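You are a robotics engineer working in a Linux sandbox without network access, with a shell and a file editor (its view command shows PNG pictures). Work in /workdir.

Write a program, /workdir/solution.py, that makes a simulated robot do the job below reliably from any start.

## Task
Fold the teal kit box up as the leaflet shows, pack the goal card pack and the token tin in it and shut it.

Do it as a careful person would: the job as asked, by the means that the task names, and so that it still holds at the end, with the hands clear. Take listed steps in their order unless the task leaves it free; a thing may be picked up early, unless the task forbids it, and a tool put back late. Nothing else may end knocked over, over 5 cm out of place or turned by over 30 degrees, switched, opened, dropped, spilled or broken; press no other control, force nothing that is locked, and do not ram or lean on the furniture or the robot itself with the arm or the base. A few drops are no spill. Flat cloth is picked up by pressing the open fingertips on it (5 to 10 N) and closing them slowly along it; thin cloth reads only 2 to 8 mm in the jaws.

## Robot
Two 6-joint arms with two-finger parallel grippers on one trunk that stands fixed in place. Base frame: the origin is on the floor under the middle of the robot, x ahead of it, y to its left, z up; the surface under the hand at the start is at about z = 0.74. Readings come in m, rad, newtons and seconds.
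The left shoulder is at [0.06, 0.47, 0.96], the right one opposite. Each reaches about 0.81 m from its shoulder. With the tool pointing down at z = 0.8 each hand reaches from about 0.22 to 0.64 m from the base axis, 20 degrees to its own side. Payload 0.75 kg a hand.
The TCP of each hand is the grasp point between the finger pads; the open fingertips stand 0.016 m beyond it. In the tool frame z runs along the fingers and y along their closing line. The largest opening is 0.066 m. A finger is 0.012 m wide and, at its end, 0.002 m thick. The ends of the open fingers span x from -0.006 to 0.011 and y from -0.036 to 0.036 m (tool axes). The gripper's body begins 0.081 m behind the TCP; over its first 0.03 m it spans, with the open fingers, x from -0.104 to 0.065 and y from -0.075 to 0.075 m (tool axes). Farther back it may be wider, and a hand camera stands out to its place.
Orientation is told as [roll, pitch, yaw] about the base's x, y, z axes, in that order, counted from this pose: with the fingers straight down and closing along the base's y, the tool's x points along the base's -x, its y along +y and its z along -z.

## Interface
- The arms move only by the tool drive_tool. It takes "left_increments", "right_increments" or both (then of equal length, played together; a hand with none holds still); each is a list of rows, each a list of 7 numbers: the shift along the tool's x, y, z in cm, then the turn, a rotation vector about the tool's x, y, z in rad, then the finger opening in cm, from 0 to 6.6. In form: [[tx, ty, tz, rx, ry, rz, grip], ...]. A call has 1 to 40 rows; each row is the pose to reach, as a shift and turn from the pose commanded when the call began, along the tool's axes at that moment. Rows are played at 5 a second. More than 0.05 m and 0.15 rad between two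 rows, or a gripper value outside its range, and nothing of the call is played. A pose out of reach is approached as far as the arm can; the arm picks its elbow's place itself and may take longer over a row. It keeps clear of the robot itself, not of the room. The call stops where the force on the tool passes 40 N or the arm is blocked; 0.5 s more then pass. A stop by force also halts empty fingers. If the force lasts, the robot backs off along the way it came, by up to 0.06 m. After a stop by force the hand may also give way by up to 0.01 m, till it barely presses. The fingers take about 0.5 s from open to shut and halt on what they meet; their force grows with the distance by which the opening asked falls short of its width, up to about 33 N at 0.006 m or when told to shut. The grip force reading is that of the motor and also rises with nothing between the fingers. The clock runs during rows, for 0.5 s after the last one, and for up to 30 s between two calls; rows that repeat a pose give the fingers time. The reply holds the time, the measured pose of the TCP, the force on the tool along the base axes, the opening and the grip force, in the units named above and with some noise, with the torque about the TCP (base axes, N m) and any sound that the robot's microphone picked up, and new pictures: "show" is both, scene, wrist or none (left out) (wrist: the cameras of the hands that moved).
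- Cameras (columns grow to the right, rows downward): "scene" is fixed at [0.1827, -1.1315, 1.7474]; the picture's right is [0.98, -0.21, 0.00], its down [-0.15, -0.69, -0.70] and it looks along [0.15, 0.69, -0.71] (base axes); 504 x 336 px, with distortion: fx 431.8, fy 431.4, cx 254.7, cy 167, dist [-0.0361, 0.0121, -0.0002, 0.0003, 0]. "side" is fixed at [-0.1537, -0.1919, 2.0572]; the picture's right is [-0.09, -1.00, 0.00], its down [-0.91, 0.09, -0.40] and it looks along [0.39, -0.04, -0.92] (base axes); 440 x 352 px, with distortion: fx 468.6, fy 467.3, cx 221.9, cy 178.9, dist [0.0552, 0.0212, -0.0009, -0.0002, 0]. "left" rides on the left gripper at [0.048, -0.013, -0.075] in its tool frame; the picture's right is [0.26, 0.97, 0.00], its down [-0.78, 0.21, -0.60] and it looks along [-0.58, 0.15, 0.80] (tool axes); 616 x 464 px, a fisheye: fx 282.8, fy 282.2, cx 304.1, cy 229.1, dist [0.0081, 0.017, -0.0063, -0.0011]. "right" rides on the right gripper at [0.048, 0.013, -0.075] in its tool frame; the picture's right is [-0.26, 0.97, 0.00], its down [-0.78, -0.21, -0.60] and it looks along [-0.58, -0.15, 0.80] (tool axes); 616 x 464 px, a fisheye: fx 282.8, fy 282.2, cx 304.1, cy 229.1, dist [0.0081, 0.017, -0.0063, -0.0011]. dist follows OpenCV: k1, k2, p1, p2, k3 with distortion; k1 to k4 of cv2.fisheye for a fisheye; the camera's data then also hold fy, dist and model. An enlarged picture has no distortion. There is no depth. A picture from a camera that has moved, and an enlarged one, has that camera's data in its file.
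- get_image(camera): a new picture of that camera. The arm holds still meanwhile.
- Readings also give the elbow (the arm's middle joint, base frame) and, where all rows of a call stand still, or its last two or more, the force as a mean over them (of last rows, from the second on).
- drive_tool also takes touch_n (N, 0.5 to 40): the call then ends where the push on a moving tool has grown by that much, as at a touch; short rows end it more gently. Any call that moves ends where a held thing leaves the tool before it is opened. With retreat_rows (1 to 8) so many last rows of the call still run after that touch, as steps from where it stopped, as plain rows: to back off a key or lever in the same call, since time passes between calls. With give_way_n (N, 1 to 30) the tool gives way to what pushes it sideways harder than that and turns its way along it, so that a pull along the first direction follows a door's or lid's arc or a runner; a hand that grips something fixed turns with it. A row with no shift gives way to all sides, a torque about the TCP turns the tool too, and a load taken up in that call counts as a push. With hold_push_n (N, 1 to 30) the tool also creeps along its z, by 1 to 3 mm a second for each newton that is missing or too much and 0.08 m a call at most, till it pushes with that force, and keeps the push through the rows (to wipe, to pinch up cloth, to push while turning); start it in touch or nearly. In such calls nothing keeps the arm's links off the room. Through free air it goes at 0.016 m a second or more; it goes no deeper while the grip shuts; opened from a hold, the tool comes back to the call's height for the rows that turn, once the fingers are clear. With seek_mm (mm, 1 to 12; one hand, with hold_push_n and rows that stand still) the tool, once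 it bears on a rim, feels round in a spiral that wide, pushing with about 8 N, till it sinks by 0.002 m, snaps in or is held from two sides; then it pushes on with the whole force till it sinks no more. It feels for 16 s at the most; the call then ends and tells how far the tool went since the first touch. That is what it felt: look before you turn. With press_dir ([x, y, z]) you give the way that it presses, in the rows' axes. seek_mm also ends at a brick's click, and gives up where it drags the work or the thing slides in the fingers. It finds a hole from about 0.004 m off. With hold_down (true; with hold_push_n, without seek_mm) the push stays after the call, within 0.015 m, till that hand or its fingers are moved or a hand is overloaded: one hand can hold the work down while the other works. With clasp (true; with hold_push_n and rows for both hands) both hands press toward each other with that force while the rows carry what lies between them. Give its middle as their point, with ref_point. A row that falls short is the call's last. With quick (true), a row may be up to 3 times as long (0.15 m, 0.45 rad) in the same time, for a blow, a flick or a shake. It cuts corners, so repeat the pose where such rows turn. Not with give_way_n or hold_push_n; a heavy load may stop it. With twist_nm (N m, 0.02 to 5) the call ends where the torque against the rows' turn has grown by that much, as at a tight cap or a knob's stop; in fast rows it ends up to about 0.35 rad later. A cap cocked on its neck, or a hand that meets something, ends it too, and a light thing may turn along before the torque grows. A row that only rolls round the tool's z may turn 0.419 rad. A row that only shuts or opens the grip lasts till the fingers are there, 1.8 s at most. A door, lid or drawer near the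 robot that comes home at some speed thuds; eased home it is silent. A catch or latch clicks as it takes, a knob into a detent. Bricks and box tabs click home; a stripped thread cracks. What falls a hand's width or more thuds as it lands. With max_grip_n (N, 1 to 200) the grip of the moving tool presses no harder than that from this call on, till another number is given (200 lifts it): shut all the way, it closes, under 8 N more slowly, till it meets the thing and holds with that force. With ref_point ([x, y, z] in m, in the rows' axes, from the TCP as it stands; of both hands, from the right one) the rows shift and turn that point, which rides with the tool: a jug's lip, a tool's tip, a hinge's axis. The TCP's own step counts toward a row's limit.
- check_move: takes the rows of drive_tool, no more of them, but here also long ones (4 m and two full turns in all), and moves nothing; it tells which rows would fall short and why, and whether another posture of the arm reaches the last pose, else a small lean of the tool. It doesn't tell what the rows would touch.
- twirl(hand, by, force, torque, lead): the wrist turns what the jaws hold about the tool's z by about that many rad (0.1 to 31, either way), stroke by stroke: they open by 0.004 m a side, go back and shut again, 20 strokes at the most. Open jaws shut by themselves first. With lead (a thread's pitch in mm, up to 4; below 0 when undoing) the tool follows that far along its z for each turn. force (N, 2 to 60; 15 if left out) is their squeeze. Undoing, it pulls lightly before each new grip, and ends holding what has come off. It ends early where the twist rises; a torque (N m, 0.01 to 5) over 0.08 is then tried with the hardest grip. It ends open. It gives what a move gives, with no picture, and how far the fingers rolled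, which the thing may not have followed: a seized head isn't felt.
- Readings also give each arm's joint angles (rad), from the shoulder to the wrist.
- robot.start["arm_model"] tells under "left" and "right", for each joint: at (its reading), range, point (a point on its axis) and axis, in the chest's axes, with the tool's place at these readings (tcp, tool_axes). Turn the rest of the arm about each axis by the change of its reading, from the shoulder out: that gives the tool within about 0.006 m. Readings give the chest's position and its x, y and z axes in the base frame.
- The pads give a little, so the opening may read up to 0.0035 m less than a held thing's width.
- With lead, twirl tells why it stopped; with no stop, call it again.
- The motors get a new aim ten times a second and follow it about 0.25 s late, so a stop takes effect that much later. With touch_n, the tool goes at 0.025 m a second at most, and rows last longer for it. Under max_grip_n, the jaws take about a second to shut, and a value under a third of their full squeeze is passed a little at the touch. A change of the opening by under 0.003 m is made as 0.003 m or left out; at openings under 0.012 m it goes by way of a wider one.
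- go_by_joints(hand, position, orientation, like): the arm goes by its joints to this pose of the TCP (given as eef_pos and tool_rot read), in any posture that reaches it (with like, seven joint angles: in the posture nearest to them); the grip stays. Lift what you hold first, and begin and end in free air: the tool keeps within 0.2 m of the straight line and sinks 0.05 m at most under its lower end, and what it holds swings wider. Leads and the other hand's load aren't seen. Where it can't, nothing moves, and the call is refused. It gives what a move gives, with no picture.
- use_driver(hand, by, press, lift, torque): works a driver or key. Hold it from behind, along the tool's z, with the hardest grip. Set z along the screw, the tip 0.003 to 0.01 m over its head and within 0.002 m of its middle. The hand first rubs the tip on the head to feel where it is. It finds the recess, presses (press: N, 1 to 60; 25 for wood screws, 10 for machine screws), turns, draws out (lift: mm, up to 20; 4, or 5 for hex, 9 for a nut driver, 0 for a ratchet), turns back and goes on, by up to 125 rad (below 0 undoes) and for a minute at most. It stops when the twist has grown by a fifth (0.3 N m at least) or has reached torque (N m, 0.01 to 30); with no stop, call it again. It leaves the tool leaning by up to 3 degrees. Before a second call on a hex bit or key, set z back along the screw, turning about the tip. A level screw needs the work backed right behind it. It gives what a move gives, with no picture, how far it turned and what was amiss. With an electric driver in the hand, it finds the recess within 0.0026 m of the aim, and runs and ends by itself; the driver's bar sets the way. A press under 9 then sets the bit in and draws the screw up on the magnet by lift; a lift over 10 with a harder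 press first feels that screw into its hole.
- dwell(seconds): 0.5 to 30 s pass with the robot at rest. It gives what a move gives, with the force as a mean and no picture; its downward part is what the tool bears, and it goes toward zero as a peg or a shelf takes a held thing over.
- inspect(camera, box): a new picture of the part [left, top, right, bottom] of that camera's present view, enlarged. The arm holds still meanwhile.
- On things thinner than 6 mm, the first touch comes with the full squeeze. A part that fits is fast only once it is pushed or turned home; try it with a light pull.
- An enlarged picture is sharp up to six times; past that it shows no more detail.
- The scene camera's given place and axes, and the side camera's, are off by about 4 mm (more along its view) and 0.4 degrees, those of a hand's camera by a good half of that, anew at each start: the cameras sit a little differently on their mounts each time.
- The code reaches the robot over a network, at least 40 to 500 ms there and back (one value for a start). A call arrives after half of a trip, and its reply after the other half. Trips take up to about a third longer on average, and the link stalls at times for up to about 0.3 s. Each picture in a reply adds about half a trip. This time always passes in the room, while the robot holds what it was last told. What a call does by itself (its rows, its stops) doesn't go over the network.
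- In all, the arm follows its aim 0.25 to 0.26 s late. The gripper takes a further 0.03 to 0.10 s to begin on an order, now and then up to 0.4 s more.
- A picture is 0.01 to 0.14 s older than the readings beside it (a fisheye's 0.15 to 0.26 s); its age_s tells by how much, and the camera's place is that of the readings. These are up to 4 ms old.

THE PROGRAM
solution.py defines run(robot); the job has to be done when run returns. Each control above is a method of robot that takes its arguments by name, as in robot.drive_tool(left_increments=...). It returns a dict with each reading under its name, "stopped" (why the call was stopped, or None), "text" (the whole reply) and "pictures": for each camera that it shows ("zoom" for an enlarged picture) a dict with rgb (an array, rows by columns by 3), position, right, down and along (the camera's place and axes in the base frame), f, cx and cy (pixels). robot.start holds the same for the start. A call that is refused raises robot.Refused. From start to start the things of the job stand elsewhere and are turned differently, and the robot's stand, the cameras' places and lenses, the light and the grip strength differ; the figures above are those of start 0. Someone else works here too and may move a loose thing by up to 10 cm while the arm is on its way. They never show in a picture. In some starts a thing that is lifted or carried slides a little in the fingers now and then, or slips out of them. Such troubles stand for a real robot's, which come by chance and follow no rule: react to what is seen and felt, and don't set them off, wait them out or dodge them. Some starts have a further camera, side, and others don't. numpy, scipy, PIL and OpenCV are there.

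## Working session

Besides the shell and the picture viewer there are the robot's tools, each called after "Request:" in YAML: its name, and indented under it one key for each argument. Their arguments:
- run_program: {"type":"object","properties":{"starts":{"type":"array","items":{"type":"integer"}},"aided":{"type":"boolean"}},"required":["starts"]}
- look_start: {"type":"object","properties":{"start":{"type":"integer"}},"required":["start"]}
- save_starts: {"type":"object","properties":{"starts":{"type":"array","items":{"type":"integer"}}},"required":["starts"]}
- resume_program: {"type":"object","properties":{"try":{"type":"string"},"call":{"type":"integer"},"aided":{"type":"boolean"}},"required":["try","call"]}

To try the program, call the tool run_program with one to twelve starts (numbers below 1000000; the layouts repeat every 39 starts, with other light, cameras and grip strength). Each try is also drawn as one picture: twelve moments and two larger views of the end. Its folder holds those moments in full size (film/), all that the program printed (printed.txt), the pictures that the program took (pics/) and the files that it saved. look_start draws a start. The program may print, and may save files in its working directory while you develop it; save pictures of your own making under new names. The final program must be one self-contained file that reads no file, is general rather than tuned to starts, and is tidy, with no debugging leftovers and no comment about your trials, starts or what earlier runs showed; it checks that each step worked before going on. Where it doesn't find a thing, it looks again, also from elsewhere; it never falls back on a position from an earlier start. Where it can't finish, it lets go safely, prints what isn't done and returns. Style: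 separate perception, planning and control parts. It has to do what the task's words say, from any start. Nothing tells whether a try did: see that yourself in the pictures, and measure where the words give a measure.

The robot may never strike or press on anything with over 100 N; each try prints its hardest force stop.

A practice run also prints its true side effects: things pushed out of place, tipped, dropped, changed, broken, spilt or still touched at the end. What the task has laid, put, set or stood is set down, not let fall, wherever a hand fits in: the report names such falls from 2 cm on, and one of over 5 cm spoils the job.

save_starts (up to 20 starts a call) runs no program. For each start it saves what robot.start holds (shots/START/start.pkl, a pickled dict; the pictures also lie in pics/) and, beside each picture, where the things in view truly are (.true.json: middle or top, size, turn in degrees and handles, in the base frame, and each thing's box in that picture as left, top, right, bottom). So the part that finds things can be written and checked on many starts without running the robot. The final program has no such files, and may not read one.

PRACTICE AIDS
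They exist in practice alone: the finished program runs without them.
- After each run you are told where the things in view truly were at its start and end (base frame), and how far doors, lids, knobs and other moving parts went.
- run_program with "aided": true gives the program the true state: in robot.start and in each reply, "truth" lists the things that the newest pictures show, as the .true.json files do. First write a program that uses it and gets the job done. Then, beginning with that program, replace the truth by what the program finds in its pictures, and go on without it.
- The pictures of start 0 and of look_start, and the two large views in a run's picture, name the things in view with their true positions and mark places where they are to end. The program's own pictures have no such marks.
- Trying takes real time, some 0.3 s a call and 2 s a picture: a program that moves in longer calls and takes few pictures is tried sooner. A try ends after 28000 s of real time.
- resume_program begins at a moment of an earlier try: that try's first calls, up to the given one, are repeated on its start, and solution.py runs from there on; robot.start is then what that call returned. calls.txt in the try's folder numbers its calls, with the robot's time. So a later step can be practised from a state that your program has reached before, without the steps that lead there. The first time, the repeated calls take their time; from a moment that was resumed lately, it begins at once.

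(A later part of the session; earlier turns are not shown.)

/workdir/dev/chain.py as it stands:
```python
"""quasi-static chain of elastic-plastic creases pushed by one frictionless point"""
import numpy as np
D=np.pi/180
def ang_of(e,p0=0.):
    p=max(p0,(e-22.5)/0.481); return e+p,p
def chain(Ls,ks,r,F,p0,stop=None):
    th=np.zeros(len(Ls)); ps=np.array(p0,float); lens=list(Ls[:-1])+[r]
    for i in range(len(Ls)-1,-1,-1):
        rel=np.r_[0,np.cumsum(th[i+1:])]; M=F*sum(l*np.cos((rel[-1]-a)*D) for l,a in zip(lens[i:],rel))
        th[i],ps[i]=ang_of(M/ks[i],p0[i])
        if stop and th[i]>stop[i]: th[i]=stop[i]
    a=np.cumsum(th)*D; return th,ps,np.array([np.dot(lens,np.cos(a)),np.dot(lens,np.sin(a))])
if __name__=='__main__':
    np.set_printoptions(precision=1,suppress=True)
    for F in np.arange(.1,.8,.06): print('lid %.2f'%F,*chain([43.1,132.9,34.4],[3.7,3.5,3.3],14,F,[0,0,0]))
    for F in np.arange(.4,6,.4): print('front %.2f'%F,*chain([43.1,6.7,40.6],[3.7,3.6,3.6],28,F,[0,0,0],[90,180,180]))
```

```bash
cd /workdir; cat src/30_mover.py src/32_steps.py
```

```text
# ======================================================================================
# Planning: waypoints
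# ======================================================================================

TIP = vec(3, 0, 16)
FREE = (0, 0, 0)

Pose = namedtuple("Pose", "tcp axes grip force point")
Pose.__doc__ = "A hand's pose in the base frame, its opening, and the force that a point of it exerts."

Way = namedtuple("Way", "at axes point grip force step turn rows", defaults=(None,) * 5 + (20, 0.11, 1))
Way.__doc__ = """A waypoint in the box frame: the tool's point goes to a place with given axes, opening and force.
What is left out stays as it is; step (mm) and turn (rad) limit one row."""


class Mover:
    """Turns waypoints into rows of poses."""

    def __init__(self):
        self.work, self.clicks = Box(), 0
        self.pose = {hand: Pose(np.zeros(3), TOOL_DOWN, OPEN, np.zeros(3), TIP) for hand in HANDS}

    def goal(self, pose, way):
        point = pose.point if way.point is None else vec(*way.point)
        axes = pose.axes if way.axes is None else self.work.axes @ way.axes
        at = pose.tcp + pose.axes @ point if way.at is None else self.work.to_base(way.at)
        force = pose.force if way.force is None else self.work.axes @ vec(*way.force)
        return Pose(at - axes @ point, axes, pose.grip if way.grip is None else way.grip, force, point)

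    def legs(self, hand, ways):
        """Start, goal and number of rows for each waypoint."""
        pose, legs = self.pose[hand], []
        for way in ways:
            goal = self.goal(pose, way)
            shift = goal.tcp - pose.tcp + (goal.axes - pose.axes) @ goal.point
            size = max(way.rows, length(shift) / way.step, length((goal.force - pose.force) * (1, 1, 0.5)) / 3.5,
                       length(rotation_vector(pose.axes.T @ goal.axes)) / way.turn)
            legs.append((pose, goal, int(np.ceil(size - 1e-6))))
            pose = goal
        return legs

    @staticmethod
    def between(start, goal, share):
        axes = start.axes @ rotation(rotation_vector(start.axes.T @ goal.axes) * share)
        at = (1 - share) * (start.tcp + start.axes @ goal.point) + share * (goal.tcp + goal.axes @ goal.point)
        return goal._replace(tcp=at - axes @ goal.point, axes=axes, force=start.force + (goal.force - start.force) * share)

    def move(self, **ways):
        """Move one hand or both; lists of equal length keep in step. Options of drive_tool may come along."""
        options = {key: ways.pop(key) for key in list(ways) if key not in HANDS}
        legs = {hand: self.legs(hand, ways[hand]) for hand in ways}
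        counts = {hand: [leg[2] for leg in legs[hand]] for hand in ways}
        if len(ways) == 2 and len(legs[LEFT]) == len(legs[RIGHT]):
            counts = dict.fromkeys(HANDS, np.maximum(*counts.values()))
        self.play({hand: [self.between(start, goal, (i + 1) / count)
                          for (start, goal, _), count in zip(legs[hand], counts[hand]) for i in range(count)]
                   for hand in ways}, **options)

    def go(self, hand, *ways, **options):
        self.move(**{hand: ways}, **options)

    def aim(self, hand):
        """Where the hand's working point is meant to be, in the box frame."""
        pose = self.pose[hand]
        return self.work.to_own(pose.tcp + pose.axes @ pose.point)


# ======================================================================================
# Planning: the hands' moves for each fold
# ======================================================================================

PRESS = 15.0
SHUT = 0.0
HEEL, TOE = (9, 0, 16), (-3, 0, 16)     # the fingertips' edges that touch first when the tool is pitched
ROLLED = 57                             # the most that a hand can roll with a fingertip on the table


def springy(angle):
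    """The part of a first fold that springs back."""
    return min(angle, 22.5 + 0.325 * (angle - 22.5))


def direction(degrees, s=1):
    """A direction in the v-z plane, counted from the v axis (s = 1) or from its opposite (s = -1)."""
    return vec(0, s * cos(degrees), sin(degrees))


class Crease(namedtuple("Crease", "pivot flat raised radius offset stiffness rest lowest")):
    """A panel that a fingertip pushes round its crease, from the direction flat toward raised.

    The fingertip stays at a radius from the crease and an offset behind the panel.
    """

    def axes(self, angle):
        flat, raised = vec(*self.flat), vec(*self.raised)
        return np.array([cos(angle) * flat + sin(angle) * raised, cos(angle) * raised - sin(angle) * flat,
                         np.cross(flat, raised)])

    def at(self, angle):
        point = self.pivot + vec(self.radius, -self.offset, 0) @ self.axes(angle)
        return np.maximum(point, (-np.inf, -np.inf, self.lowest))

    def force(self, angle):
        return vec(0, self.stiffness * np.clip(angle - self.rest, 0, springy(angle)) / self.radius, 0)


def press_on(spot, force=PRESS):
    return [Way(spot + 28 * UP, step=14), Way(spot + 8 * UP, step=10), Way(spot, step=3), Way(force=-force * UP)]


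def lift_off(spot, height=90):
    return [Way(force=FREE), Way(spot + 25 * UP, step=10), Way(spot + height * UP)]


def bracing(force):
    """For the hand that holds the box down while the other one pushes with a force."""
    return Way(force=(-force[0] / 2, -force[1] / 2, -PRESS))


def capped(vector, limit):
    return vector * min(1, limit / (length(vector) + 1e-9))


def swing(hands, hand, crease, angles, limit=6, posture=lambda angle: None):
    """Push a panel through the angles, adding the force that turns out to be missing. Returns the last force."""
    extra = np.zeros(3)
    for angle in angles:
        force = crease.force(angle) @ crease.axes(angle) + extra
        hands.move(**{hand: [Way(crease.at(angle), posture(angle), force=force, step=3.5)],
                      OTHER[hand]: [bracing(force)]})
        if hands.tip(OTHER[hand])[2] > hands.aim(OTHER[hand])[2] + 8:
            raise Trouble("the box is lifting the hand that holds it down")
        extra = capped(extra + 0.7 * hands.missing(hand), limit)
    return force @ crease.axes(angles[-1]).T


def overfold(hands, hand, crease, first, peak, back, limit=6, posture=lambda angle: None):
    """Bend a crease so far that it stays where it should, and let it spring back."""
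    first = max(first, crease.rest - 15)
    force = swing(hands, hand, crease, [*np.linspace(first, peak, int((peak - first) / 16) + 2), peak], limit, posture)
    angles = np.linspace(peak, back, 4)[1:]
    forces = [share * force @ crease.axes(angle) for angle, share in zip(angles, (0.5, 0.2, 0))]
    hands.move(**{hand: [Way(crease.at(a), posture(a), force=f, step=5) for a, f in zip(angles, forces)],
                  OTHER[hand]: [bracing(f) for f in forces]})


def strain(hands, steps, limit, tries=1):
    """Take both hands through pairs of waypoints, adding the forces that turn out to be missing."""
    extra = {hand: np.zeros(3) for hand in HANDS}
    for ways in steps:
        guided = [hand for hand, way in ways.items() if way.at is not None]
        for _ in range(tries):
            hands.move(**{hand: [way._replace(force=way.force + extra[hand])] for hand, way in ways.items()})
            for hand in guided:
                extra[hand] = capped(extra[hand] + 0.65 * hands.missing(hand), limit)
            if all(length(hands.tip(hand) - hands.aim(hand)) < 5 for hand in guided):
                break


def on_lid(u, radius, angle):
    return vec(u, LID_V, 2) + radius * direction(angle)


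def crease_lid(hands, peak):
    """Lift the lid by its flap, beyond the table's end, while the back wall is held down."""
    u, spot = 30, vec(-55, 98, 2)

    def arc(first, last, count, step):
        return [Way(on_lid(u, 147, angle) - 5 * UP, step=step) for angle in np.linspace(first, last, count)]

    hands.approach(left=Way((u, 305, 110), attitude(0, 0, -55), (3, 33, 16), OPEN),
                   right=Way(spot + (0, -30, 80), attitude(90, 42), HEEL, SHUT))
    hands.move(left=[Way((u, 305, 40)), Way((u, 300, -14), step=8), Way((u, 262, -14), step=8)],
               right=press_on(spot, 14))
    hands.go(LEFT, *arc(0, peak, 13, 10), Way(), *arc(peak, 25, 7, 14), Way((u, 305, 70), step=12))
    hands.move(left=[Way((u, 305, 150))], right=lift_off(spot))


OVER_LID = Way((0, 140, 110), attitude(-90, 5), TIP, SHUT)


def reach_under(hands, panel, ways):
    """Get the right hand's lower finger under a panel. Pressing the creased lid down tips the blank up for that."""
    if hands.work[panel] < 28:
        hands.go(LEFT, Way(on_lid(0, 40, 50), step=15), *[Way(on_lid(0, 40, a), step=5) for a in (35, 20, 7)],
                 Way(force=-2 * UP))
    hands.go(RIGHT, *ways)
    if hands.work[panel] < 28:
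        hands.go(LEFT, Way(force=FREE), *[Way(on_lid(0, 40, a), step=5) for a in (25, 45)], Way((0, 140, 75), step=15))


def fold_side(hands, s, peak):
    name, v, spot = SIDE_NAME[s] + " side", -58, vec(-30 * s, 10, 2)
    hands.approach(left=OVER_LID, right=Way((143 * s, v - 36, 110), attitude(27 * s, 0, ROLLED), (3, -35, 4), OPEN))
    reach_under(hands, name, [Way((143 * s, v - 36, 30), step=15), Way((142 * s, v - 34, 11), step=8),
                              Way((122 * s, v, 8), step=8)])
    hands.go(LEFT, Way(spot + 65 * UP, attitude(-90, 20), HEEL, OPEN), *press_on(spot))
    crease = Crease((FLOOR_U * s, v, MID), (s, 0, 0), UP, 30, 9.35, 3.6, hands.work[name], 8)
    overfold(hands, RIGHT, crease, 30, peak, 80)
    hands.move(left=lift_off(spot), right=[Way((125 * s, v, 40), step=6), Way((125 * s, v, 110))])


def fold_ear(hands, s, f, peak):
    """Push the front (f = -1) or back (f = 1) ear of a side round, while the other hand holds the opposite wall."""
    hand, name = (LEFT if f > 0 else RIGHT), f"{SIDE_NAME[s]} {END_NAME[f]} ear"
    side, spot = min(hands.work[SIDE_NAME[s] + " side"], 88), vec(0, -92 * f, 2)
    inward = vec(-s * sin(side), 0, cos(side))
    pivot = vec(FLOOR_U * s, EAR_V * f, MID) + 17 * vec(s * cos(side), 0, sin(side))
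    crease = Crease(pivot, (0, f, 0), inward, 35, 8, 1.1, hands.work[name], 10)

    def posture(angle):
        lean = vec(s * np.interp(angle, (25, 90, 150), (23, 0, -20)), f * np.interp(angle, (0, 70), (10, 20)))
        return leaning(-55 * f * (s > 0), length(lean), np.arctan2(lean[1], lean[0]) / DEG)

    first = max(crease.rest - 25, 0)
    entry = crease._replace(offset=22).at(first)
    hands.approach(**{hand: Way(entry + 90 * UP, posture(0), (3, 0, 14), SHUT),
                      OTHER[hand]: Way(spot + 90 * UP, attitude(90 * f, 20), HEEL, OPEN)})
    hands.move(**{hand: [Way(entry + 40 * UP), Way(entry, step=10)], OTHER[hand]: press_on(spot)})
    overfold(hands, hand, crease, first + 20, peak, 70, 3, posture)
    clear = crease._replace(offset=16).at(65)
    hands.move(**{hand: [Way(clear, step=6), Way(clear + 90 * UP, step=15)], OTHER[hand]: lift_off(spot)})


def on_inner_wall(wall, top, inner, radius):
    """A point in the inner wall at given hinge angles, and the direction in which folding moves it."""
    point = vec(0, -FLOOR_V, MID) + WALL * direction(wall, -1) + WALL_TOP * direction(wall + top, -1)
    return point + radius * direction(wall + top + inner, -1), direction(wall + top + inner + 90, -1)


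def crease_inner_wall(hands):
    """Pinch the inner wall and turn it up, so that it will lean inward once the front wall stands."""
    pinch = vec(0, -141, 28)

    def turned(wall, top, inner, share=1.0):
        return Way(on_inner_wall(wall, top, inner, 19.6)[0], attitude(0, 0, 90 - wall - top - inner), TIP,
                   force=-2.8 * share * UP, step=4, turn=0.1)

    hands.approach(left=OVER_LID, right=Way((0, -205, 80), attitude(0, 0, ROLLED), (3, -33, 16), OPEN))
    reach_under(hands, "front wall", [Way((0, -200, 38), step=12), Way(pinch, step=10)])
    hands.move(left=[Way((0, 170, 130))],
               right=[*[Way(pinch, point=(3, -w / 2, 16), grip=w) for w in (55, 44, 33, 22, 12)],
                      Way(pinch, point=(3, -1, 16), grip=SHUT, rows=4)])
    hands.go(RIGHT, turned(8, 16, 28), turned(3, 20, 50), turned(2, 22, 75), turned(2, 22, 95), Way(rows=2),
             turned(2, 12, 75, 0.5), turned(2, 4, 52, 0), Way(grip=30, rows=3))
    hands.go(RIGHT, Way(hands.aim(RIGHT) + (0, -25, 40), step=10), Way(hands.aim(RIGHT) + (0, -40, 80)))


def rolled(u, top, inner, slack):
    """The right hand with one fingertip on the inner wall and the other behind the upright front wall."""
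    height, radius = 21, 33
    point, push = on_inner_wall(90, top, inner, radius)
    force = 6 * np.clip(inner - 54, 0, springy(inner)) / radius * push
    raising = point[2] * force[1] - (point[1] + FLOOR_V) * force[2]
    force += (0, max(3.4 * springy(90) - raising, 0) / height, 0)
    point = point - MID * push + (u, 0, 0)
    span = point - (u, -FLOOR_V - MID - slack, height)
    opening = min(length(span), OPEN)
    return Way(point, attitude(0, 0, min(np.arctan2(span[2], span[1]) / DEG, ROLLED)), (3, opening / 2, 16),
               opening, force, 4, 0.1)


def lock_front(hands):
    """Raise the front wall, roll the inner wall down over the ears and press its tabs home."""
    u, spot = 50, vec(-6, 34, 2)
    hands.approach(left=OVER_LID, right=Way((u, -175, 90), attitude(0, 0, ROLLED), (3, -33, 16), OPEN))
    reach_under(hands, "front wall", [Way((u, -175, 60)), Way((u, -98, 18), step=10)])
    hands.go(LEFT, Way(spot + 80 * UP, attitude(-90, 31), HEEL, SHUT), *press_on(spot))
    swing(hands, RIGHT, Crease((u, -FLOOR_V, MID), (0, -1, 0), UP, 24, 2, 3.4, hands.work["front wall"], 5), (45, 60, 73, 84), 3)
    ways = [rolled(u, *angles) for angles in ((0, 45, 0), (0, 60, 1), (2, 70, 4), (4, 80, 6), (7, 89, 7), (10, 98, 7), (15, 106, 6),
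                                              (22, 114, 4), (30, 118, 2))]
    strain(hands, [{RIGHT: way, LEFT: bracing(way.force)} for way in ways], 12, 2)
    hands.move(left=[bracing((0, 3, 0))], right=[Way((u, -68.9, 14), attitude(), TIP, SHUT, (0, 3, 0), rows=5)])
    hands.move(left=[bracing(FREE)], right=[Way(force=FREE)])
    ridge = vec(-62, hands.tip(RIGHT)[1] + 2, 47)
    hands.go(LEFT, Way(force=FREE), Way(spot + (0, 8, 20), step=10), Way(spot + (-20, 30, 65)),
             Way((-62, 55, 80), leaning(-90, 18, 170), TIP), Way(ridge + 30 * UP), Way(ridge + 8 * UP, step=8), Way(ridge, step=2))
    clicks = hands.clicks
    for force in (15, 21, 26):
        hands.go(LEFT, Way(force=-force * UP))
        hands.go(RIGHT, Way(grip=12, rows=4))
        hands.go(RIGHT, Way(grip=SHUT, rows=4))
        if hands.clicks > clicks:
            break
    hands.go(RIGHT, Way(grip=30, rows=4))
    hands.go(LEFT, *lift_off(ridge, 35), Way((-62, 60, 110)))
    hands.go(RIGHT, Way(hands.aim(RIGHT) + 80 * UP, step=12))


ABOVE_LID = (145, 95)


def hold_lid(hands, u):
    hands.go(RIGHT, Way(on_lid(u, 45, 40), step=12), *[Way(on_lid(u, 45, a), step=5) for a in (28, 14, 0)],
             Way(force=-PRESS * UP))


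def free_lid(hands, u):
    hands.go(RIGHT, Way(force=FREE), *[Way(on_lid(u, 45, a), step=5) for a in (14, 28, 45)],
             Way((u, *ABOVE_LID), step=12))


def fold_wing(hands, s, peak):
    name, v = SIDE_NAME[s] + " wing", 218
    hands.approach(left=Way((126 * s, v + 50, 140), attitude(-22 * s, 0, -ROLLED), (3, 30, 4), 56),
                   right=Way((0, *ABOVE_LID), attitude(0, 0, 26), TIP, SHUT))
    hands.go(LEFT, Way((128 * s, v + 50, 55), step=15), Way((124 * s, v + 30, 35), step=10), Way((109 * s, v, 11), step=8))
    hold_lid(hands, 0)
    overfold(hands, LEFT, Crease((WING_U * s, v, MID), (s, 0, 0), UP, 26, 9.35, 3.2, hands.work[name], 8), 30, peak, 95)
    hands.move(left=[Way((100 * s, v, 60), step=6), Way((100 * s, v + 30, 130))], right=[bracing(FREE)])
    free_lid(hands, 0)


def fold_flap(hands, peak):
    u, held = 35, -45
    hands.approach(left=Way((u, 320, 130), attitude(0, 0, -ROLLED), (3, 34, 15), OPEN),
                   right=Way((held, *ABOVE_LID), attitude(0, 0, 26), TIP, SHUT))
    hands.go(LEFT, Way((u, 330, 45), step=15), Way((u, 274, 10), step=8))
    hold_lid(hands, held)
    overfold(hands, LEFT, Crease((u, FLAP_V, MID), (0, 1, 0), UP, 26, 2.35, 3.2, hands.work["flap"], 2), 35, peak, 60)
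    hands.move(left=[Way((u, 285, 45), step=6), Way((u, 300, 130))], right=[bracing(FREE)])
    free_lid(hands, held)


FRONT_RIDGE = vec(0, -69, 46)
OVER_RIDGE = Way(FRONT_RIDGE + (0, -10, 70), attitude(-90, -40), TOE, OPEN)


def behind_lid(wall, lid, radius, offset=2.5):
    """A point behind the lid at given hinge angles, and the direction in which shutting moves it."""
    push = direction(wall + lid + 90)
    return vec(0, FLOOR_V, MID) + WALL * direction(wall) + radius * direction(wall + lid) - offset * push, push


def raise_back_wall(hands):
    """Slide the fingertips down behind the lid and push the back wall upright."""
    hands.approach(left=Way((0, 310, 130), attitude(-90, 49), TOE, SHUT), right=OVER_RIDGE)
    hands.move(left=[Way((0, 290, 35), step=15), Way((0, 215, 20), step=8)], right=press_on(FRONT_RIDGE, 14))
    hands.go(LEFT, *[Way(behind_lid(wall, lid, 100)[0], step=8) for wall, lid in ((0, 24), (3, 37), (5, 50), (7, 58))],
             Way(behind_lid(7, 58, 60)[0], step=8), Way(behind_lid(7, 58, 30)[0], force=(0, -2, 0), step=6),
             Way((0, 116, 10), force=(0, -3, 0), step=4))

    def pushed(angle, radius=33, share=1.0):
        push = direction(angle + 90)
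        force = share * (3.4 * springy(angle) / radius * push - (0, 1.5 * (angle < 40), 0))
        return Way(vec(0, FLOOR_V, MID) + radius * direction(angle) - (6 - angle / 18) * push, force=force, step=4)

    ways = [pushed(22, 38), pushed(34, 35), pushed(50), pushed(70), pushed(90), pushed(93)]
    strain(hands, [{LEFT: way, RIGHT: bracing(way.force)} for way in ways], 5)
    hands.move(left=[pushed(80, share=0.6), pushed(60, share=0.2), pushed(40, share=0), Way((0, 150, 35))],
               right=[bracing(FREE)])
    hands.move(left=[Way((0, 230, 90)), Way((0, 250, 200))], right=lift_off(FRONT_RIDGE, 70))


def spanning(lid, force):
    """The left hand with its lower finger behind the upright back wall and its upper one on the lid."""
    points = np.array([behind_lid(90, lid, radius, 2.35)[0] for radius in np.linspace(40, 66, 261)])
    back = FLOOR_V + MID - points[:, 1]
    down = np.sqrt(np.maximum((OPEN + 1) ** 2 - back ** 2, 0))
    i = np.abs(points[:, 2] - down - (24 + 0.4 * (90 - lid))).argmin()
    return Way(points[i], attitude(0, 0, -np.arctan2(down[i], back[i]) / DEG), force=vec(*force), step=3, turn=0.06)


def shut_lid(hands):
    """Bring the lid over, bend the flap in behind the front wall and press the lid home."""
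    def pushed(wall, lid, roll):
        point, push = behind_lid(wall, lid, 58, 2.35)
        return Way(point, attitude(0, 0, -roll), force=3.4 * max(lid - 33, 0) / 58 * push, step=5)

    hands.approach(left=Way((0, 240, 200), attitude(0, 0, -48), (3, -34, 16), OPEN), right=OVER_RIDGE)
    hands.move(left=[Way((0, 200, 120)), Way((0, 160, 100))], right=press_on(FRONT_RIDGE, 14))
    hands.go(LEFT, pushed(35, 28, 48), pushed(48, 33, 48), pushed(60, 38, 46), pushed(75, 44, 42), pushed(85, 50, 38),
             pushed(90, 56, 35), spanning(62, (0, -1.5, -1.6)))
    hands.move(left=[Way(force=-1.6 * UP)], right=[Way(force=FREE)])
    hands.go(RIGHT, Way((0, -84, 52), step=6), Way((0, -95, 70), attitude(-90, -25), step=8))
    tucks = [(62, -76, 68, 0, 1.6), (62, -69, 63, 1.5, 1.6), (62, -62, 59, 2.8, 1.6), (62, -57, 56, 3.2, 1.6),
             (62, -57, 56, 3.2, 1.6), (67, -56, 51, 3.5, 3), (72, -56, 50, 3.5, 7), (77, -57, 50, 4, 9), (81, -61, 50, 3, 10)]
    strain(hands, [{LEFT: spanning(lid, (0, -push, -weight)),
                    RIGHT: Way((0, v, z), force=vec(0, push, 0.2 * weight * (lid > 62)), step=3)}
                   for lid, v, z, push, weight in tucks], 4)
    hands.move(left=[spanning(86, (0, 0, -10))], right=[Way((0, -75, 53), force=FREE, step=4)])
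    edge = vec(0, -45, 46)
    hands.go(RIGHT, Way((0, -75, 85), step=8), Way(edge + 39 * UP, step=8), Way(edge, step=4), Way(force=-6 * UP))
    start = hands.aim(LEFT)
    hands.go(LEFT, Way(force=FREE), Way(start + (0, 10, 25), step=4), Way(start + (0, 90, 120)))
    hands.go(RIGHT, Way(force=FREE), Way(edge + 14 * UP, step=2), Way(edge + 54 * UP, step=8), Way((0, -120, 130)))
```

```bash
cd /workdir; cat src/50_control.py src/60_job.py
```

```text
# ======================================================================================
# Control
# ======================================================================================

STIFFNESS = 1300 * np.array([43, 265, 227, 10.4, 37, 10.4])    # N mm per rad
SAG = np.array([0, 0.04, 0.032, 0.12, 0.15, 0]) / 1000         # rad per mm of the hand's lever
READING_SIGNS = {LEFT: np.ones(6), RIGHT: vec(-1, 1, 1, -1, 1, -1)}
FRICTION = np.array([0.0017, 0.002, 0.0075, 0.003, 0.003, 0.003])


def point_jacobian(hand, joints, point):
    """How a point of the tool moves with each joint."""
    tcp, axes, pivots, directions = forward(hand, joints)
    return np.cross(directions, tcp + axes @ point - pivots).T


class Arm:
    """Turns true poses into commands that allow for the soft, rubbing joints."""

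    def __init__(self, calibration):
        self.hand, self.calibration = calibration.hand, calibration
        self.command = self.joints = self.anchor = self.sliding = None

    def restart(self, tcp, axes):
        self.command = Pose(tcp, axes, OPEN, np.zeros(3), TIP)
        self.joints = self.anchor = inverse(self.hand, tcp, axes)
        self.sliding = np.zeros(6)

    def joints_at(self, pose):
        joints = self.calibration.readings(pose.tcp, pose.axes)
        if (np.abs(joints - JOINT_RANGE.mean(1)) > np.ptp(JOINT_RANGE, axis=1) / 2 - 0.01).any() \
                or length(self.calibration.tool(joints)[0] - pose.tcp) > 1:
            raise Trouble(f"a pose is out of the {self.hand} arm's reach")
        return joints

    def arch(self, goal):
        """Joint angles on the way to a pose; the shoulder keeps the hand up till it is nearly there."""
        path = np.linspace(self.joints, self.joints_at(goal), 41)
        tcps = np.array([forward(self.hand, joints)[0] for joints in path])
        first, last, shares = tcps[0, 2], tcps[-1, 2], np.linspace(0, 1, len(path))
        heights = first + (last - first) * shares ** 4 if first > last else last + (first - last) * (1 - shares) ** 4
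        path[:, 1] -= np.maximum(heights - tcps[:, 2], 0) / length((tcps - SHOULDER[self.hand])[:, :2])
        return path

    def commands(self, path):
        """The poses to command, beginning with the last one, so that the hand goes through the true ones."""
        commands = [self.command]
        for pose in path:
            self.joints = joints = self.joints_at(pose)
            moved = np.abs(joints - self.anchor) > 0.002
            self.sliding = np.where(moved, np.sign(joints - self.anchor), self.sliding)
            self.anchor = np.where(moved, joints, self.anchor)
            lever = -point_jacobian(self.hand, joints, vec(0, 0, -120))[2]
            friction = FRICTION + vec(0, 2.8e-5 * abs(lever[1]), 0, 0, 0, 0)
            load = pose.force @ point_jacobian(self.hand, joints, pose.point) / STIFFNESS
            tcp, axes = forward(self.hand, joints - SAG * lever + friction * self.sliding + load)[:2]
            commands.append(pose._replace(tcp=tcp, axes=axes, point=np.zeros(3)))
        self.command = commands[-1]
        return commands


def increment(first, pose):
    """A row of drive_tool."""
    row = *((pose.tcp - first.tcp) @ first.axes / 10), *rotation_vector(first.axes.T @ pose.axes), pose.grip / 10
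    return [float(value) for value in row[:6]] + [float(np.clip(row[6], 0, OPEN / 10))]


def row_size(first, second):
    """A step's size as a share of the longest row."""
    return max(length(second.tcp - first.tcp) / 48, length(rotation_vector(first.axes.T @ second.axes)) / 0.145)


class Hands(Mover):
    """Plays moves on the robot."""

    def __init__(self, robot, calibrations):
        super().__init__()
        self.robot, self.reply, self.holding = robot, robot.start, None
        self.arms = {hand: Arm(calibrations[hand]) for hand in HANDS}

    def reset(self, hand):
        """Go by joints to where the hand is, so that the robot's command is known."""
        tcp, axes = tool_pose(self.reply, hand)
        joints, arm = inverse(hand, tcp, axes), self.arms[hand]
        self.reply = self.robot.go_by_joints(
            hand=hand, position=(tcp / 1000).tolist(), like=np.insert(joints * READING_SIGNS[hand], 2, 0).tolist(),
            orientation=Rotation.from_matrix(axes @ TOOL_DOWN).as_euler("xyz").tolist())
        arm.restart(tcp, axes)
        self.pose[hand] = Pose(*arm.calibration.tool(joints), self.width(hand), np.zeros(3), TIP)

    def nudge(self, shifts, **options):
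        """Shift hands by (base frame vector, opening), from wherever the robot has them."""
        count = int(max(length(shift) for shift, _ in shifts.values()) / 8) + 3
        rows = {hand + "_increments": [[*(shift @ tool_pose(self.reply, hand)[1] * share / 10).tolist(), 0, 0, 0, grip / 10]
                                       for share in np.linspace(0, 1, count)] for hand, (shift, grip) in shifts.items()}
        self.reply = self.robot.drive_tool(**rows, **options)

    def back_off(self):
        """After a move that went wrong: set down what is held, let go, and get the hands up into free air."""
        self.reply = self.robot.dwell(seconds=0.5)
        if self.holding and self.width(self.holding) > 40:
            height = tool_pose(self.reply, self.holding)[0][2] - TABLE
            self.nudge({self.holding: (-height * UP, SHUT)}, touch_n=8)
        self.holding = None
        grips = {hand: float(min(self.width(hand) + 12, OPEN)) for hand in HANDS}
        self.nudge({hand: (8 * UP, grips[hand]) for hand in HANDS}, max_grip_n=200)
        for back, up in ((35, 10), (10, 70)):
            low = [hand for hand in HANDS if tool_pose(self.reply, hand)[0][2] < TABLE + 150]
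            if low:
                self.nudge({hand: (up * UP - back * tool_pose(self.reply, hand)[1][:, 2], grips[hand]) for hand in low})
        for hand in HANDS:
            self.reset(hand)

    def recalibrated(self):
        for hand, arm in self.arms.items():
            tcp, axes = arm.calibration.tool(arm.joints)
            self.pose[hand] = self.pose[hand]._replace(tcp=tcp, axes=axes)

    def play(self, paths, **options):
        count = max(map(len, paths.values()))
        for hand, path in paths.items():
            path += path[-1:] * (count - len(path))
            for pose in path:
                self.arms[hand].joints_at(pose)
        commands = {hand: self.arms[hand].commands(path) for hand, path in paths.items()}
        parts = [1 + int(max(row_size(*poses[i:i + 2]) for poses in commands.values())) for i in range(count)]
        commands = {hand: poses[:1] + [self.between(a, b, (k + 1) / n) for a, b, n in zip(poses, poses[1:], parts)
                                       for k in range(n)] for hand, poses in commands.items()}
        self.pose.update({hand: path[-1] for hand, path in paths.items()})
        for first in range(0, sum(parts), 40):
            rows = {hand + "_increments": [increment(poses[first], pose) for pose in poses[first + 1:first + 41]]
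                    for hand, poses in commands.items()}
            extra = options if first + 40 >= sum(parts) else {k: v for k, v in options.items() if k != "show"}
            try:
                self.reply = self.robot.drive_tool(**rows, **extra)
            except self.robot.Refused as refusal:
                raise Stopped(str(refusal)) from refusal
            self.clicks += str(self.reply.get("heard")).count("click")
            if self.reply["stopped"] or "out of reach" in self.reply["text"]:
                raise Stopped(self.reply["stopped"] or "the robot could not follow a move")

    def travel(self, rest=0, **ways):
        """Go through free air by the joints, staying high on the way; options of drive_tool may come along."""
        options = {key: ways.pop(key) for key in list(ways) if key not in HANDS}
        goals = {hand: self.goal(self.pose[hand], way) for hand, way in ways.items()}
        arches = {hand: self.arms[hand].arch(goal) for hand, goal in goals.items()}
        sizes = []
        for hand, arch in arches.items():
            poses = [self.arms[hand].calibration.tool(joints) for joints in arch]
            sizes.append([max(length(b - a) / 28, length(rotation_vector(axes_a.T @ axes_b)) / 0.115, 1e-4)
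                          for (a, axes_a), (b, axes_b) in zip(poses, poses[1:])])
        covered = np.r_[0, np.cumsum(np.max(sizes, 0))]
        count = int(covered[-1]) + 1
        marks = covered[-1] * np.r_[np.arange(1, count) / count, 1 - 0.3 / count, np.ones(1 + rest)]
        self.play({hand: [Pose(*self.arms[hand].calibration.tool(joints), *goals[hand][2:])
                          for joints in np.transpose([np.interp(marks, covered, joint) for joint in arch.T])]
                   for hand, arch in arches.items()}, **options)

    def approach(self, **ways):
        self.travel(**ways)

    def width(self, hand):
        return 1000 * self.reply[hand + "_width"]

    def tip(self, hand):
        """Where the hand's working point has got to, in the box frame."""
        tcp, axes = self.arms[hand].calibration.tool(inverse(hand, *tool_pose(self.reply, hand)))
        return self.work.to_own(tcp + axes @ self.pose[hand].point)

    def missing(self, hand):
        """The force that would bring the working point to its aim, in box axes."""
        jacobian = point_jacobian(hand, self.arms[hand].joints, self.pose[hand].point)
        compliance = jacobian / STIFFNESS @ jacobian.T + 0.3 * np.eye(3)
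        return np.linalg.solve(compliance, self.work.axes @ (self.aim(hand) - self.tip(hand))) @ self.work.axes


# ======================================================================================
# The job
# ======================================================================================

ATTEMPTS = 4
PACKED_AT = {PACK.name: 27.0, TIN.name: -38.0}


class Job:
    """Keeps what is known of the scene and works through the stages, looking after each."""

    def __init__(self, robot):
        self.calibrations = {hand: Calibration(hand, robot.start) for hand in HANDS}
        self.hands = Hands(robot, self.calibrations)
        self.box, self.room, self.planner = Box((330, -20, 0)), None, None
        self.things = {thing.name: thing for thing in (PACK, TIN)}
        self.finished = 0

    # ---- looking

    def photograph(self, ways):
        self.hands.work = GROUND
        self.hands.travel(rest=2, show="wrist", **ways)
        return [(hand, self.hands.reply["pictures"][hand]) for hand in ways]

    def views(self, pictures):
        return [View(picture, self.calibrations[hand]) for hand, picture in pictures]

    def survey(self):
        """Find the blank, calibrate the arms on it, and find the room and the things."""
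        for hand in HANDS:
            self.hands.reset(hand)
        for _ in range(ATTEMPTS):
            pictures = self.photograph(lookouts(self.box))
            self.box, _ = locate_box(self.views(pictures), Box((340, 0, 0)), 240, 90)
            for shift, angles in SURVEY:
                pictures += self.photograph(lookouts(self.box, shift, angles))
            self.box, agreement = calibrate(pictures, self.calibrations, self.box)
            self.hands.recalibrated()
            if agreement > 0.75:
                break
        else:
            raise Trouble("the flat box isn't seen clearly")
        for hand, calibration in self.calibrations.items():
            calibration.wood = wood_colour(self.views(pair for pair in pictures if pair[0] == hand), self.box)
        views = self.views(pictures)
        self.room = find_room(views, self.box)
        self.planner = Planner(self.room)
        self.find_things(views)

    def look(self, guess, loose=()):
        """Measure the box again, and the things as far as they are in view."""
        views = self.views(self.photograph(nodding(guess, -9)) + self.photograph(nodding(guess, 9)))
        self.box = track_box(views, guess, loose).box
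        for name, thing in self.things.items():
            self.things[name] = find_thing(views, thing, self.box, self.room) or thing

    def find_things(self, views, names=(PACK.name, TIN.name)):
        """Find things, if need be from more and more places."""
        viewpoints = [(-22, 0), (-22, 110), (-9, 220), (12, 60), (12, 170), (-35, 50)]
        for name in names:
            while not (found := find_thing(views, self.things[name], self.box, self.room)):
                if not viewpoints:
                    raise Trouble(f"the {name} isn't found")
                views = views[-2:] + self.views(self.photograph(nodding(self.box, *viewpoints.pop(0))))
            self.things[name] = found

    # ---- acting

    def attempt(self, action):
        """Run an action; if it goes wrong, get the hands clear. Tells whether it ran through."""
        try:
            action()
            return True
        except Trouble as trouble:
            print(f"Trying again: {trouble}")
            self.hands.back_off()
            return False

    def go_above(self, work, holds):
        self.hands.work = work
        ways = {hand: aside(self.box, hand, work) for hand in HANDS}
        self.hands.travel(rest=2, **{**ways, **{hold.hand: hover(hold) for hold in holds}})

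    def loose_things(self):
        return [thing for thing in self.things.values() if not self.packed(thing)]

    def others(self, thing):
        return [other for other in self.things.values() if other.name != thing.name]

    def packed(self, thing):
        u, v = np.abs(self.box.to_own(thing.outline())).max(0)[:2]
        return self.box["inner wall"] > 60 and u < 73 and v < 58

    def slide_box(self, place):
        holds = self.planner.box_holds(self.box, place, self.loose_things())

        def action():
            self.go_above(self.box, holds)
            if holds[0].grips:
                tow(self.hands, holds[0], place)
            else:
                slide(self.hands, holds, place, DRAG_WEIGHT)

        self.look(self.box.moved(place) if self.attempt(action) else self.box)

    def shift_thing(self, shift):
        """Carry out a planned shift, after a close look at the thing from above."""
        thing, hold = shift.thing, shift.hold

        def action():
            self.go_above(thing, [hold])
            picture = self.hands.robot.get_image(camera=hold.hand)["pictures"][hold.hand]
            seen = find_thing(self.views([(hold.hand, picture)]), thing, self.box, self.room, 30)
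            if not seen or length(seen.place[:2] - thing.place[:2]) > 20:
                raise Trouble(f"the {thing.name} has moved")
            turn = 0 if thing.round else wrap(seen.place[2] - thing.place[2], 180)
            self.hands.work = seen = seen.moved((*seen.place[:2], thing.place[2] + turn))
            if hold.grips:
                route = self.planner.route(seen.place, shift.place, self.box, self.others(thing))
                transfer(self.hands, hold, route, shift.base)
            else:
                slide(self.hands, [hold], shift.place, DRAG_WEIGHT)

        self.attempt(action)
        views = self.views(self.photograph(nodding(self.box, -9)) + self.photograph(nodding(self.box, 9)))
        self.box = track_box(views, self.box).box
        self.find_things(views, [thing.name])

    def make_room(self, stages):
        """Shift things and the box till the first of the stages can be done."""
        for _ in range(2 * ATTEMPTS):
            things = self.loose_things()
            if self.planner.suits(stages[0], self.box.place, things):
                return
            thing = self.planner.in_the_way(stages, self.box, things)
            shift = thing and self.planner.shift(thing, self.planner.parking(stages, self.box, thing), self.box, self.others(thing))
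            if shift and length(shift.place[:2] - thing.place[:2]) > 15:
                self.shift_thing(shift)
            else:
                self.slide_box(self.planner.station(stages, self.box, things))
        raise Trouble(f"there is no room to {stages[0].name}")

    def fold(self, stages):
        stage, more = stages[0], 0
        for _ in range(ATTEMPTS):
            self.make_room(stages)
            self.hands.work = self.box
            ran = self.attempt(lambda: stage.act(self.hands, more))
            self.look(stage.expected(self.box), stage.goals)
            if stage.done(self.box):
                return
            hinge, (_, aim, _) = next(iter(stage.goals.items()))
            more += ran * np.clip((aim - self.box[hinge]) / 0.7, 0, 20) * (self.box[hinge] > aim / 2)
        raise Trouble(f"could not {stage.name}")

    def pack(self, stages):
        for _ in range(4 * ATTEMPTS):
            if not self.loose_things():
                return
            self.make_room(stages)
            thing = self.loose_things()[0]
            target = vec(*self.box.to_base((PACKED_AT[thing.name], 0, 0))[:2], self.box.place[2])
            scene = target, self.box, self.others(thing)
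            shift = self.planner.packing(thing, *scene)
            if not shift or shift.margin < 0:
                shift = self.planner.shift(thing, self.planner.staging(thing, *scene), *scene[1:])
            if not shift:
                break
            self.shift_thing(shift)
        raise Trouble("could not pack the box")

    def work(self):
        if not self.planner:
            self.survey()
        while self.finished < len(STAGES):
            stages = STAGES[self.finished:]
            (self.fold if stages[0].goals else self.pack)(stages)
            self.finished += 1


def run(robot):
    job = Job(robot)
    try:
        job.work()
        print("The box is folded, packed and shut.")
    except (Trouble, robot.Refused) as trouble:
        print(f"Giving up: {trouble}. Not done: {', '.join(stage.name for stage in STAGES[job.finished:])}.")
```

```bash
cd /workdir; cat src/33_stages.py; ls dev; grep -n "def " dev/steps.py
```

```text
class Stage(namedtuple("Stage", "name step supports goals peak", defaults=(None,))):
    """A fold: its moves, the points of the box that need table under them, and (least, aim, most) for hinges.

    The first of the goals is the hinge that the step bends up to the peak angle, if it has one.
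    """

    def act(self, hands, more=0):
        return self.step(hands) if self.peak is None else self.step(hands, peak=min(self.peak + more, 185))

    def expected(self, box):
        return box.folded({hinge: aim for hinge, (_, aim, _) in self.goals.items()})

    def done(self, box):
        return all(least <= box[hinge] <= most for hinge, (least, _, most) in self.goals.items())


def reach_in(hands):
    """Stands for packing when the box's place is chosen: either hand can reach the whole floor."""
    for u in (-40, 30):
        hands.approach(**{hand: Way((u, 0, 8), attitude(), TIP, OPEN) for hand in HANDS})


def make_stages():
    """The folds in the leaflet's order. Creases of the lid can only be bent while the back wall lies flat."""
    floor, tipped = [(84, 80), (-84, 80)], [(0, 165), (80, 120), (-80, 120)]
    stages = [Stage("crease the lid", crease_lid, [(-55, 115), (0, 150)], {"lid": (17, 24, 45)}, 72)]
    stages += [Stage(f"raise the {name} side", partial(fold_side, s=s), tipped, {name + " side": (74, 82, 98)}, 158)
               for s, name in SIDE_NAME.items()]
    for f, goal, peak in ((1, (82, 88, 105), 165), (-1, (70, 81, 95), 155)):
        stages += [Stage(f"turn in the {name} {END_NAME[f]} ear", partial(fold_ear, s=s, f=f), [(40, 105), (-40, 105)],
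                         {f"{name} {END_NAME[f]} ear": goal}, peak) for s, name in SIDE_NAME.items()]
    stages += [
        Stage("crease the inner wall", crease_inner_wall, tipped, {"inner wall": (35, 54, 130)}),
        Stage("lock the front wall", lock_front, tipped,
              {"front wall": (82, 90, 98), "wall top": (55, 80, 110), "inner wall": (75, 100, 125),
               "far front ear": (0, 90, 180), "near front ear": (0, 90, 180)})]
    stages += [Stage(f"turn in the {SIDE_NAME[s]} wing", partial(fold_wing, s=s), [(80, 235), (-80, 235)],
                     {SIDE_NAME[s] + " wing": (85, 91, 115)}, 172) for s in (-1, 1)]
    return stages + [
        Stage("turn in the flap", fold_flap, [(70, 250), (-70, 250)], {"flap": (48, 60, 80)}, 113),
        Stage("raise the back wall", raise_back_wall, floor, {"back wall": (28, 43, 95)}),
        Stage("pack the box", reach_in, floor, {}),
        Stage("shut the lid", shut_lid, floor, {"back wall": (82, 89, 98), "lid": (85, 92, 105), "flap": (60, 88, 120)})]


STAGES = make_stages()


# ======================================================================================
# Planning: the hands' moves for shifting things
# ======================================================================================

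GRIP_FORCE = 10.0
DRAG_WEIGHT = 11.0
HOVER = 75.0

Hold = namedtuple("Hold", "hand way grips")
Hold.__doc__ = "How a hand takes something, in that thing's own frame: between the fingers, or pressing on it."


def fingertip(pitch):
    return TIP if pitch == 0 else HEEL if pitch > 0 else TOE


def holds_on_box(box):
    """Ways to take the box: one hand pinches a wall that stands, or else both press on the ends of flat walls."""
    def pinching(at, headings, lean):
        return [[Hold(hand, Way(at, lean @ attitude(heading, pitch), TIP, 36), True)]
                for hand in HANDS for heading in headings for pitch in (-20, 0, 20)]

    def pressing(hand, v, postures):
        return [Hold(hand, Way(vec(u, v, 2), attitude(*angles), fingertip(angles[1]), SHUT), False)
                for u in (-72, 72) for angles in postures]

    if box["front wall"] > 75 and box["wall top"] > 55:
        return pinching(vec(0, -68, 24), [0], np.eye(3))
    holds = []
    for s, name in SIDE_NAME.items():
        angle = box[name + " side"]
        if angle > 55:
            holds += pinching(vec(s * (FLOOR_U + 20 * cos(angle)), 0, 20), (-90, 90), about(1, s * (90 - angle)))
    return holds or list(product(pressing(LEFT, 93, [(-90, 22, 0), (-90, 35, 0), (0, 0, -15), (0, -15, -15), (0, 20, -15)]),
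                                 pressing(RIGHT, -93, [(90, 22, 0), (90, 35, 0), (0, 0, 20), (0, -15, 20), (0, 20, 20)])))


def holds_on_top(thing):
    """Ways to press both fingertips on a thing's top."""
    return [Hold(hand, Way((thing.base + THING_HEIGHT - 1) * UP, attitude(heading, pitch), HEEL, 30), False)
            for hand in HANDS for heading in ([0] if thing.round else range(0, 180, 30)) for pitch in (15, 35, 50)]


def grips_on(thing):
    """Ways to take a thing between the fingers."""
    return [Hold(hand, Way((thing.base + 5 + 0.06 * abs(pitch)) * UP, attitude(90, pitch), (3, 0, 15), OPEN), True)
            for hand in HANDS for pitch in (-15, 0, 15, 28)]


def hover(hold):
    return hold.way._replace(at=hold.way.at + HOVER * UP - (*(HOVER / 2 * hold.way.axes[:2, 2]), 0), grip=OPEN)


def between_places(first, last, step=10.0):
    count = int(max(length(last[:2] - first[:2]), 1.5 * abs(last[2] - first[2])) / step) + 2
    return np.linspace(first, last, count)


def ridden(work, hold, place, **changes):
    """The waypoint that takes the held work to a place."""
    moved = work.moved(place)
    return Way(work.to_own(moved.to_base(hold.way.at)), work.axes.T @ moved.axes @ hold.way.axes, **changes)


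def dragging(work, hold, place, weight):
    """The force with which a hand that presses on the work takes it toward a place."""
    return (not hold.grips) * weight * (capped(ridden(work, hold, place).at - hold.way.at, 10) / 30 - UP)


def slide(hands, holds, place, weight):
    """Press on the work with a weight, and slide it over the table to a place."""
    work = hands.work
    holds = {hold.hand: hold for hold in holds}
    pushes = {hand: dragging(work, hold, place, weight) for hand, hold in holds.items()}
    ends = {hand: ridden(work, hold, place, force=pushes[hand]) for hand, hold in holds.items()}
    hands.move(**{hand: [Way(grip=hold.way.grip), Way(hold.way.at + 50 * UP, hold.way.axes), *press_on(hold.way.at, weight)]
                  for hand, hold in holds.items()})
    hands.move(**{hand: [ridden(work, hold, p, force=pushes[hand]) for p in between_places(work.place, place)] + [Way()]
                  for hand, hold in holds.items()})
    for _ in range(3):
        if max(length((ends[hand].at - hands.tip(hand))[:2]) for hand in holds) > 4:
            pushes = {hand: pushes[hand] + capped(hands.missing(hand) * (1, 1, 0), 1.5) for hand in holds}
            hands.move(**{hand: [Way(force=pushes[hand], rows=2)] for hand in holds})
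    hands.move(**{hand: [Way(force=-weight * UP), *lift_off(ends[hand].at, HOVER)] for hand in holds})


def tow(hands, hold, place):
    """Pinch a wall of the box and draw the box to a place."""
    work, hand, at = hands.work, hold.hand, hold.way.at
    end, back = ridden(work, hold, place), -hold.way.axes[:, 2]
    hands.go(hand, Way(at + 50 * back, hold.way.axes, grip=hold.way.grip), Way(at + 30 * back, rows=2), Way(at, step=8), Way())
    hands.go(hand, Way(grip=SHUT, rows=5), max_grip_n=2 * GRIP_FORCE)
    ways = [ridden(work, hold, p) for p in between_places(work.place, place)]
    hands.go(hand, *[way._replace(at=way.at + 3 * UP) for way in ways], Way(), end, Way(grip=hold.way.grip, rows=5),
             Way(end.at - 40 * end.axes[:, 2], step=10), Way(end.at + HOVER * UP), max_grip_n=200)


def transfer(hands, hold, route, base):
    """Grip the work, carry it along a route of (x, y, yaw, height) and set it down on a surface at height base."""
    work, hand, at = hands.work, hold.hand, hold.way.at

    def carried_to(place, height, step):
        way = ridden(work, hold, place, step=step)
        return way._replace(at=way.at + (height - work.base) * UP)

    hands.go(hand, Way(at + 50 * UP, hold.way.axes), Way(at + 22 * UP, step=12, rows=3), Way(at, step=6), Way(rows=2))
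    hands.go(hand, Way(grip=SHUT, rows=6), max_grip_n=GRIP_FORCE)
    if abs(hands.width(hand) + 1.5 - 2 * work.half[0]) > 5:
        hands.go(hand, Way(grip=OPEN, rows=3), Way(at + HOVER * UP, step=12), max_grip_n=200)
        raise Trouble(f"the fingers missed the {work.name}")
    hands.holding = hand
    place = route[-1, :3]
    hands.go(hand, *[carried_to(row[:3], row[3], 14) for row in route], Way(rows=2),
             carried_to(place, base + 8, 8), carried_to(place, base - 1, 2), Way(rows=2))
    hands.holding = None
    hands.go(hand, Way(grip=min(2 * work.half[0] + 9, OPEN), rows=4), carried_to(place, base + 25, 5),
             carried_to(place, base + HOVER, 14), max_grip_n=200)
__pycache__
arm0.py
arm1.py
arm2.py
base.py
chain.py
flatfit.py
model.py
state.pkl
steps.py
steps_old.py
3:def rel(b,c,yaw):
6:def drag(b,c,yaw,F=8,pl=(0,35),pr=(0,-110)):
16:def el(th): return th if th<22.5 else 22.5+0.325*(th-22.5)
17:def precrease(b,top=72):
26:def rock(b,u=0):
30:def swing(b,h,P,e0,e1,r,rho,k,angles,S,back,zmin=0):
33:    def ax(t): e=e0*np.cos(t*D)+e1*np.sin(t*D); n=e1*np.cos(t*D)-e0*np.sin(t*D); return np.array([e,n,np.cross(e0,e1)])
43:def side(b,s,top=158,r=32):
53:def lean(head,by,az): return rv(np.array([-np.sin(az*D),np.cos(az*D),0])*by*D)@att(head)
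55:def ear(b,s,f,top=145,r=30,z=30,sa=84):
69:def ears(b):
75:def follow(b,h,steps,S,lim=6):
82:def fchain(th0,th1,th2,r):
86:def front1(b):
92:    def way(a,c,d,f=1): return W(fchain(a,c,d,19.6)[0],att(0,0,90-a-c-d),(3,0,16),F=(0,0,-f*MY/43),v=4,w=0.1)
97:def front2(b,r=29,r2=30):
103:    def wall(t): e=np.array([0,-np.cos(t*D),np.sin(t*D)]); n=np.array([0,np.sin(t*D),np.cos(t*D)]); return hinge+r2*e-2*n,n
105:    def way(th1,th2,z2):
112:def front3(b):
122:def front4(b):
132:def front5(b,u=-68):
147:def carry(b,c,yaw):
155:def liddown(b,u):
158:def lidup(b,u):
161:def wing(b,s,top,r=26,V=218,hold=0):
171:def flap(b,top,r=26,hold=0):
181:def lchain(a,c,s,off=2.5):
185:def backup(b,s=95):
192:def shut(b,s=95):
201:def reear(b,s,top=168,r=34,z=28):
210:def backup(b,s=116):
217:def shut(b,s=105):
226:def tophold(b):
228:def bwall(a,r,off=1.35):
230:def backup(b,s=100,r=36):
242:def shut(b,r=32):
250:def backup(b,s=100,r=33):
260:def shut1(b,s=45):
266:def tuck(b,s=45):
282:def span(c,F,gap=0,v=3):
286:def shut2(b,s=58):
292:def both(b,ways,res,lim=4,gain=.7):
296:def tuck(b):
```

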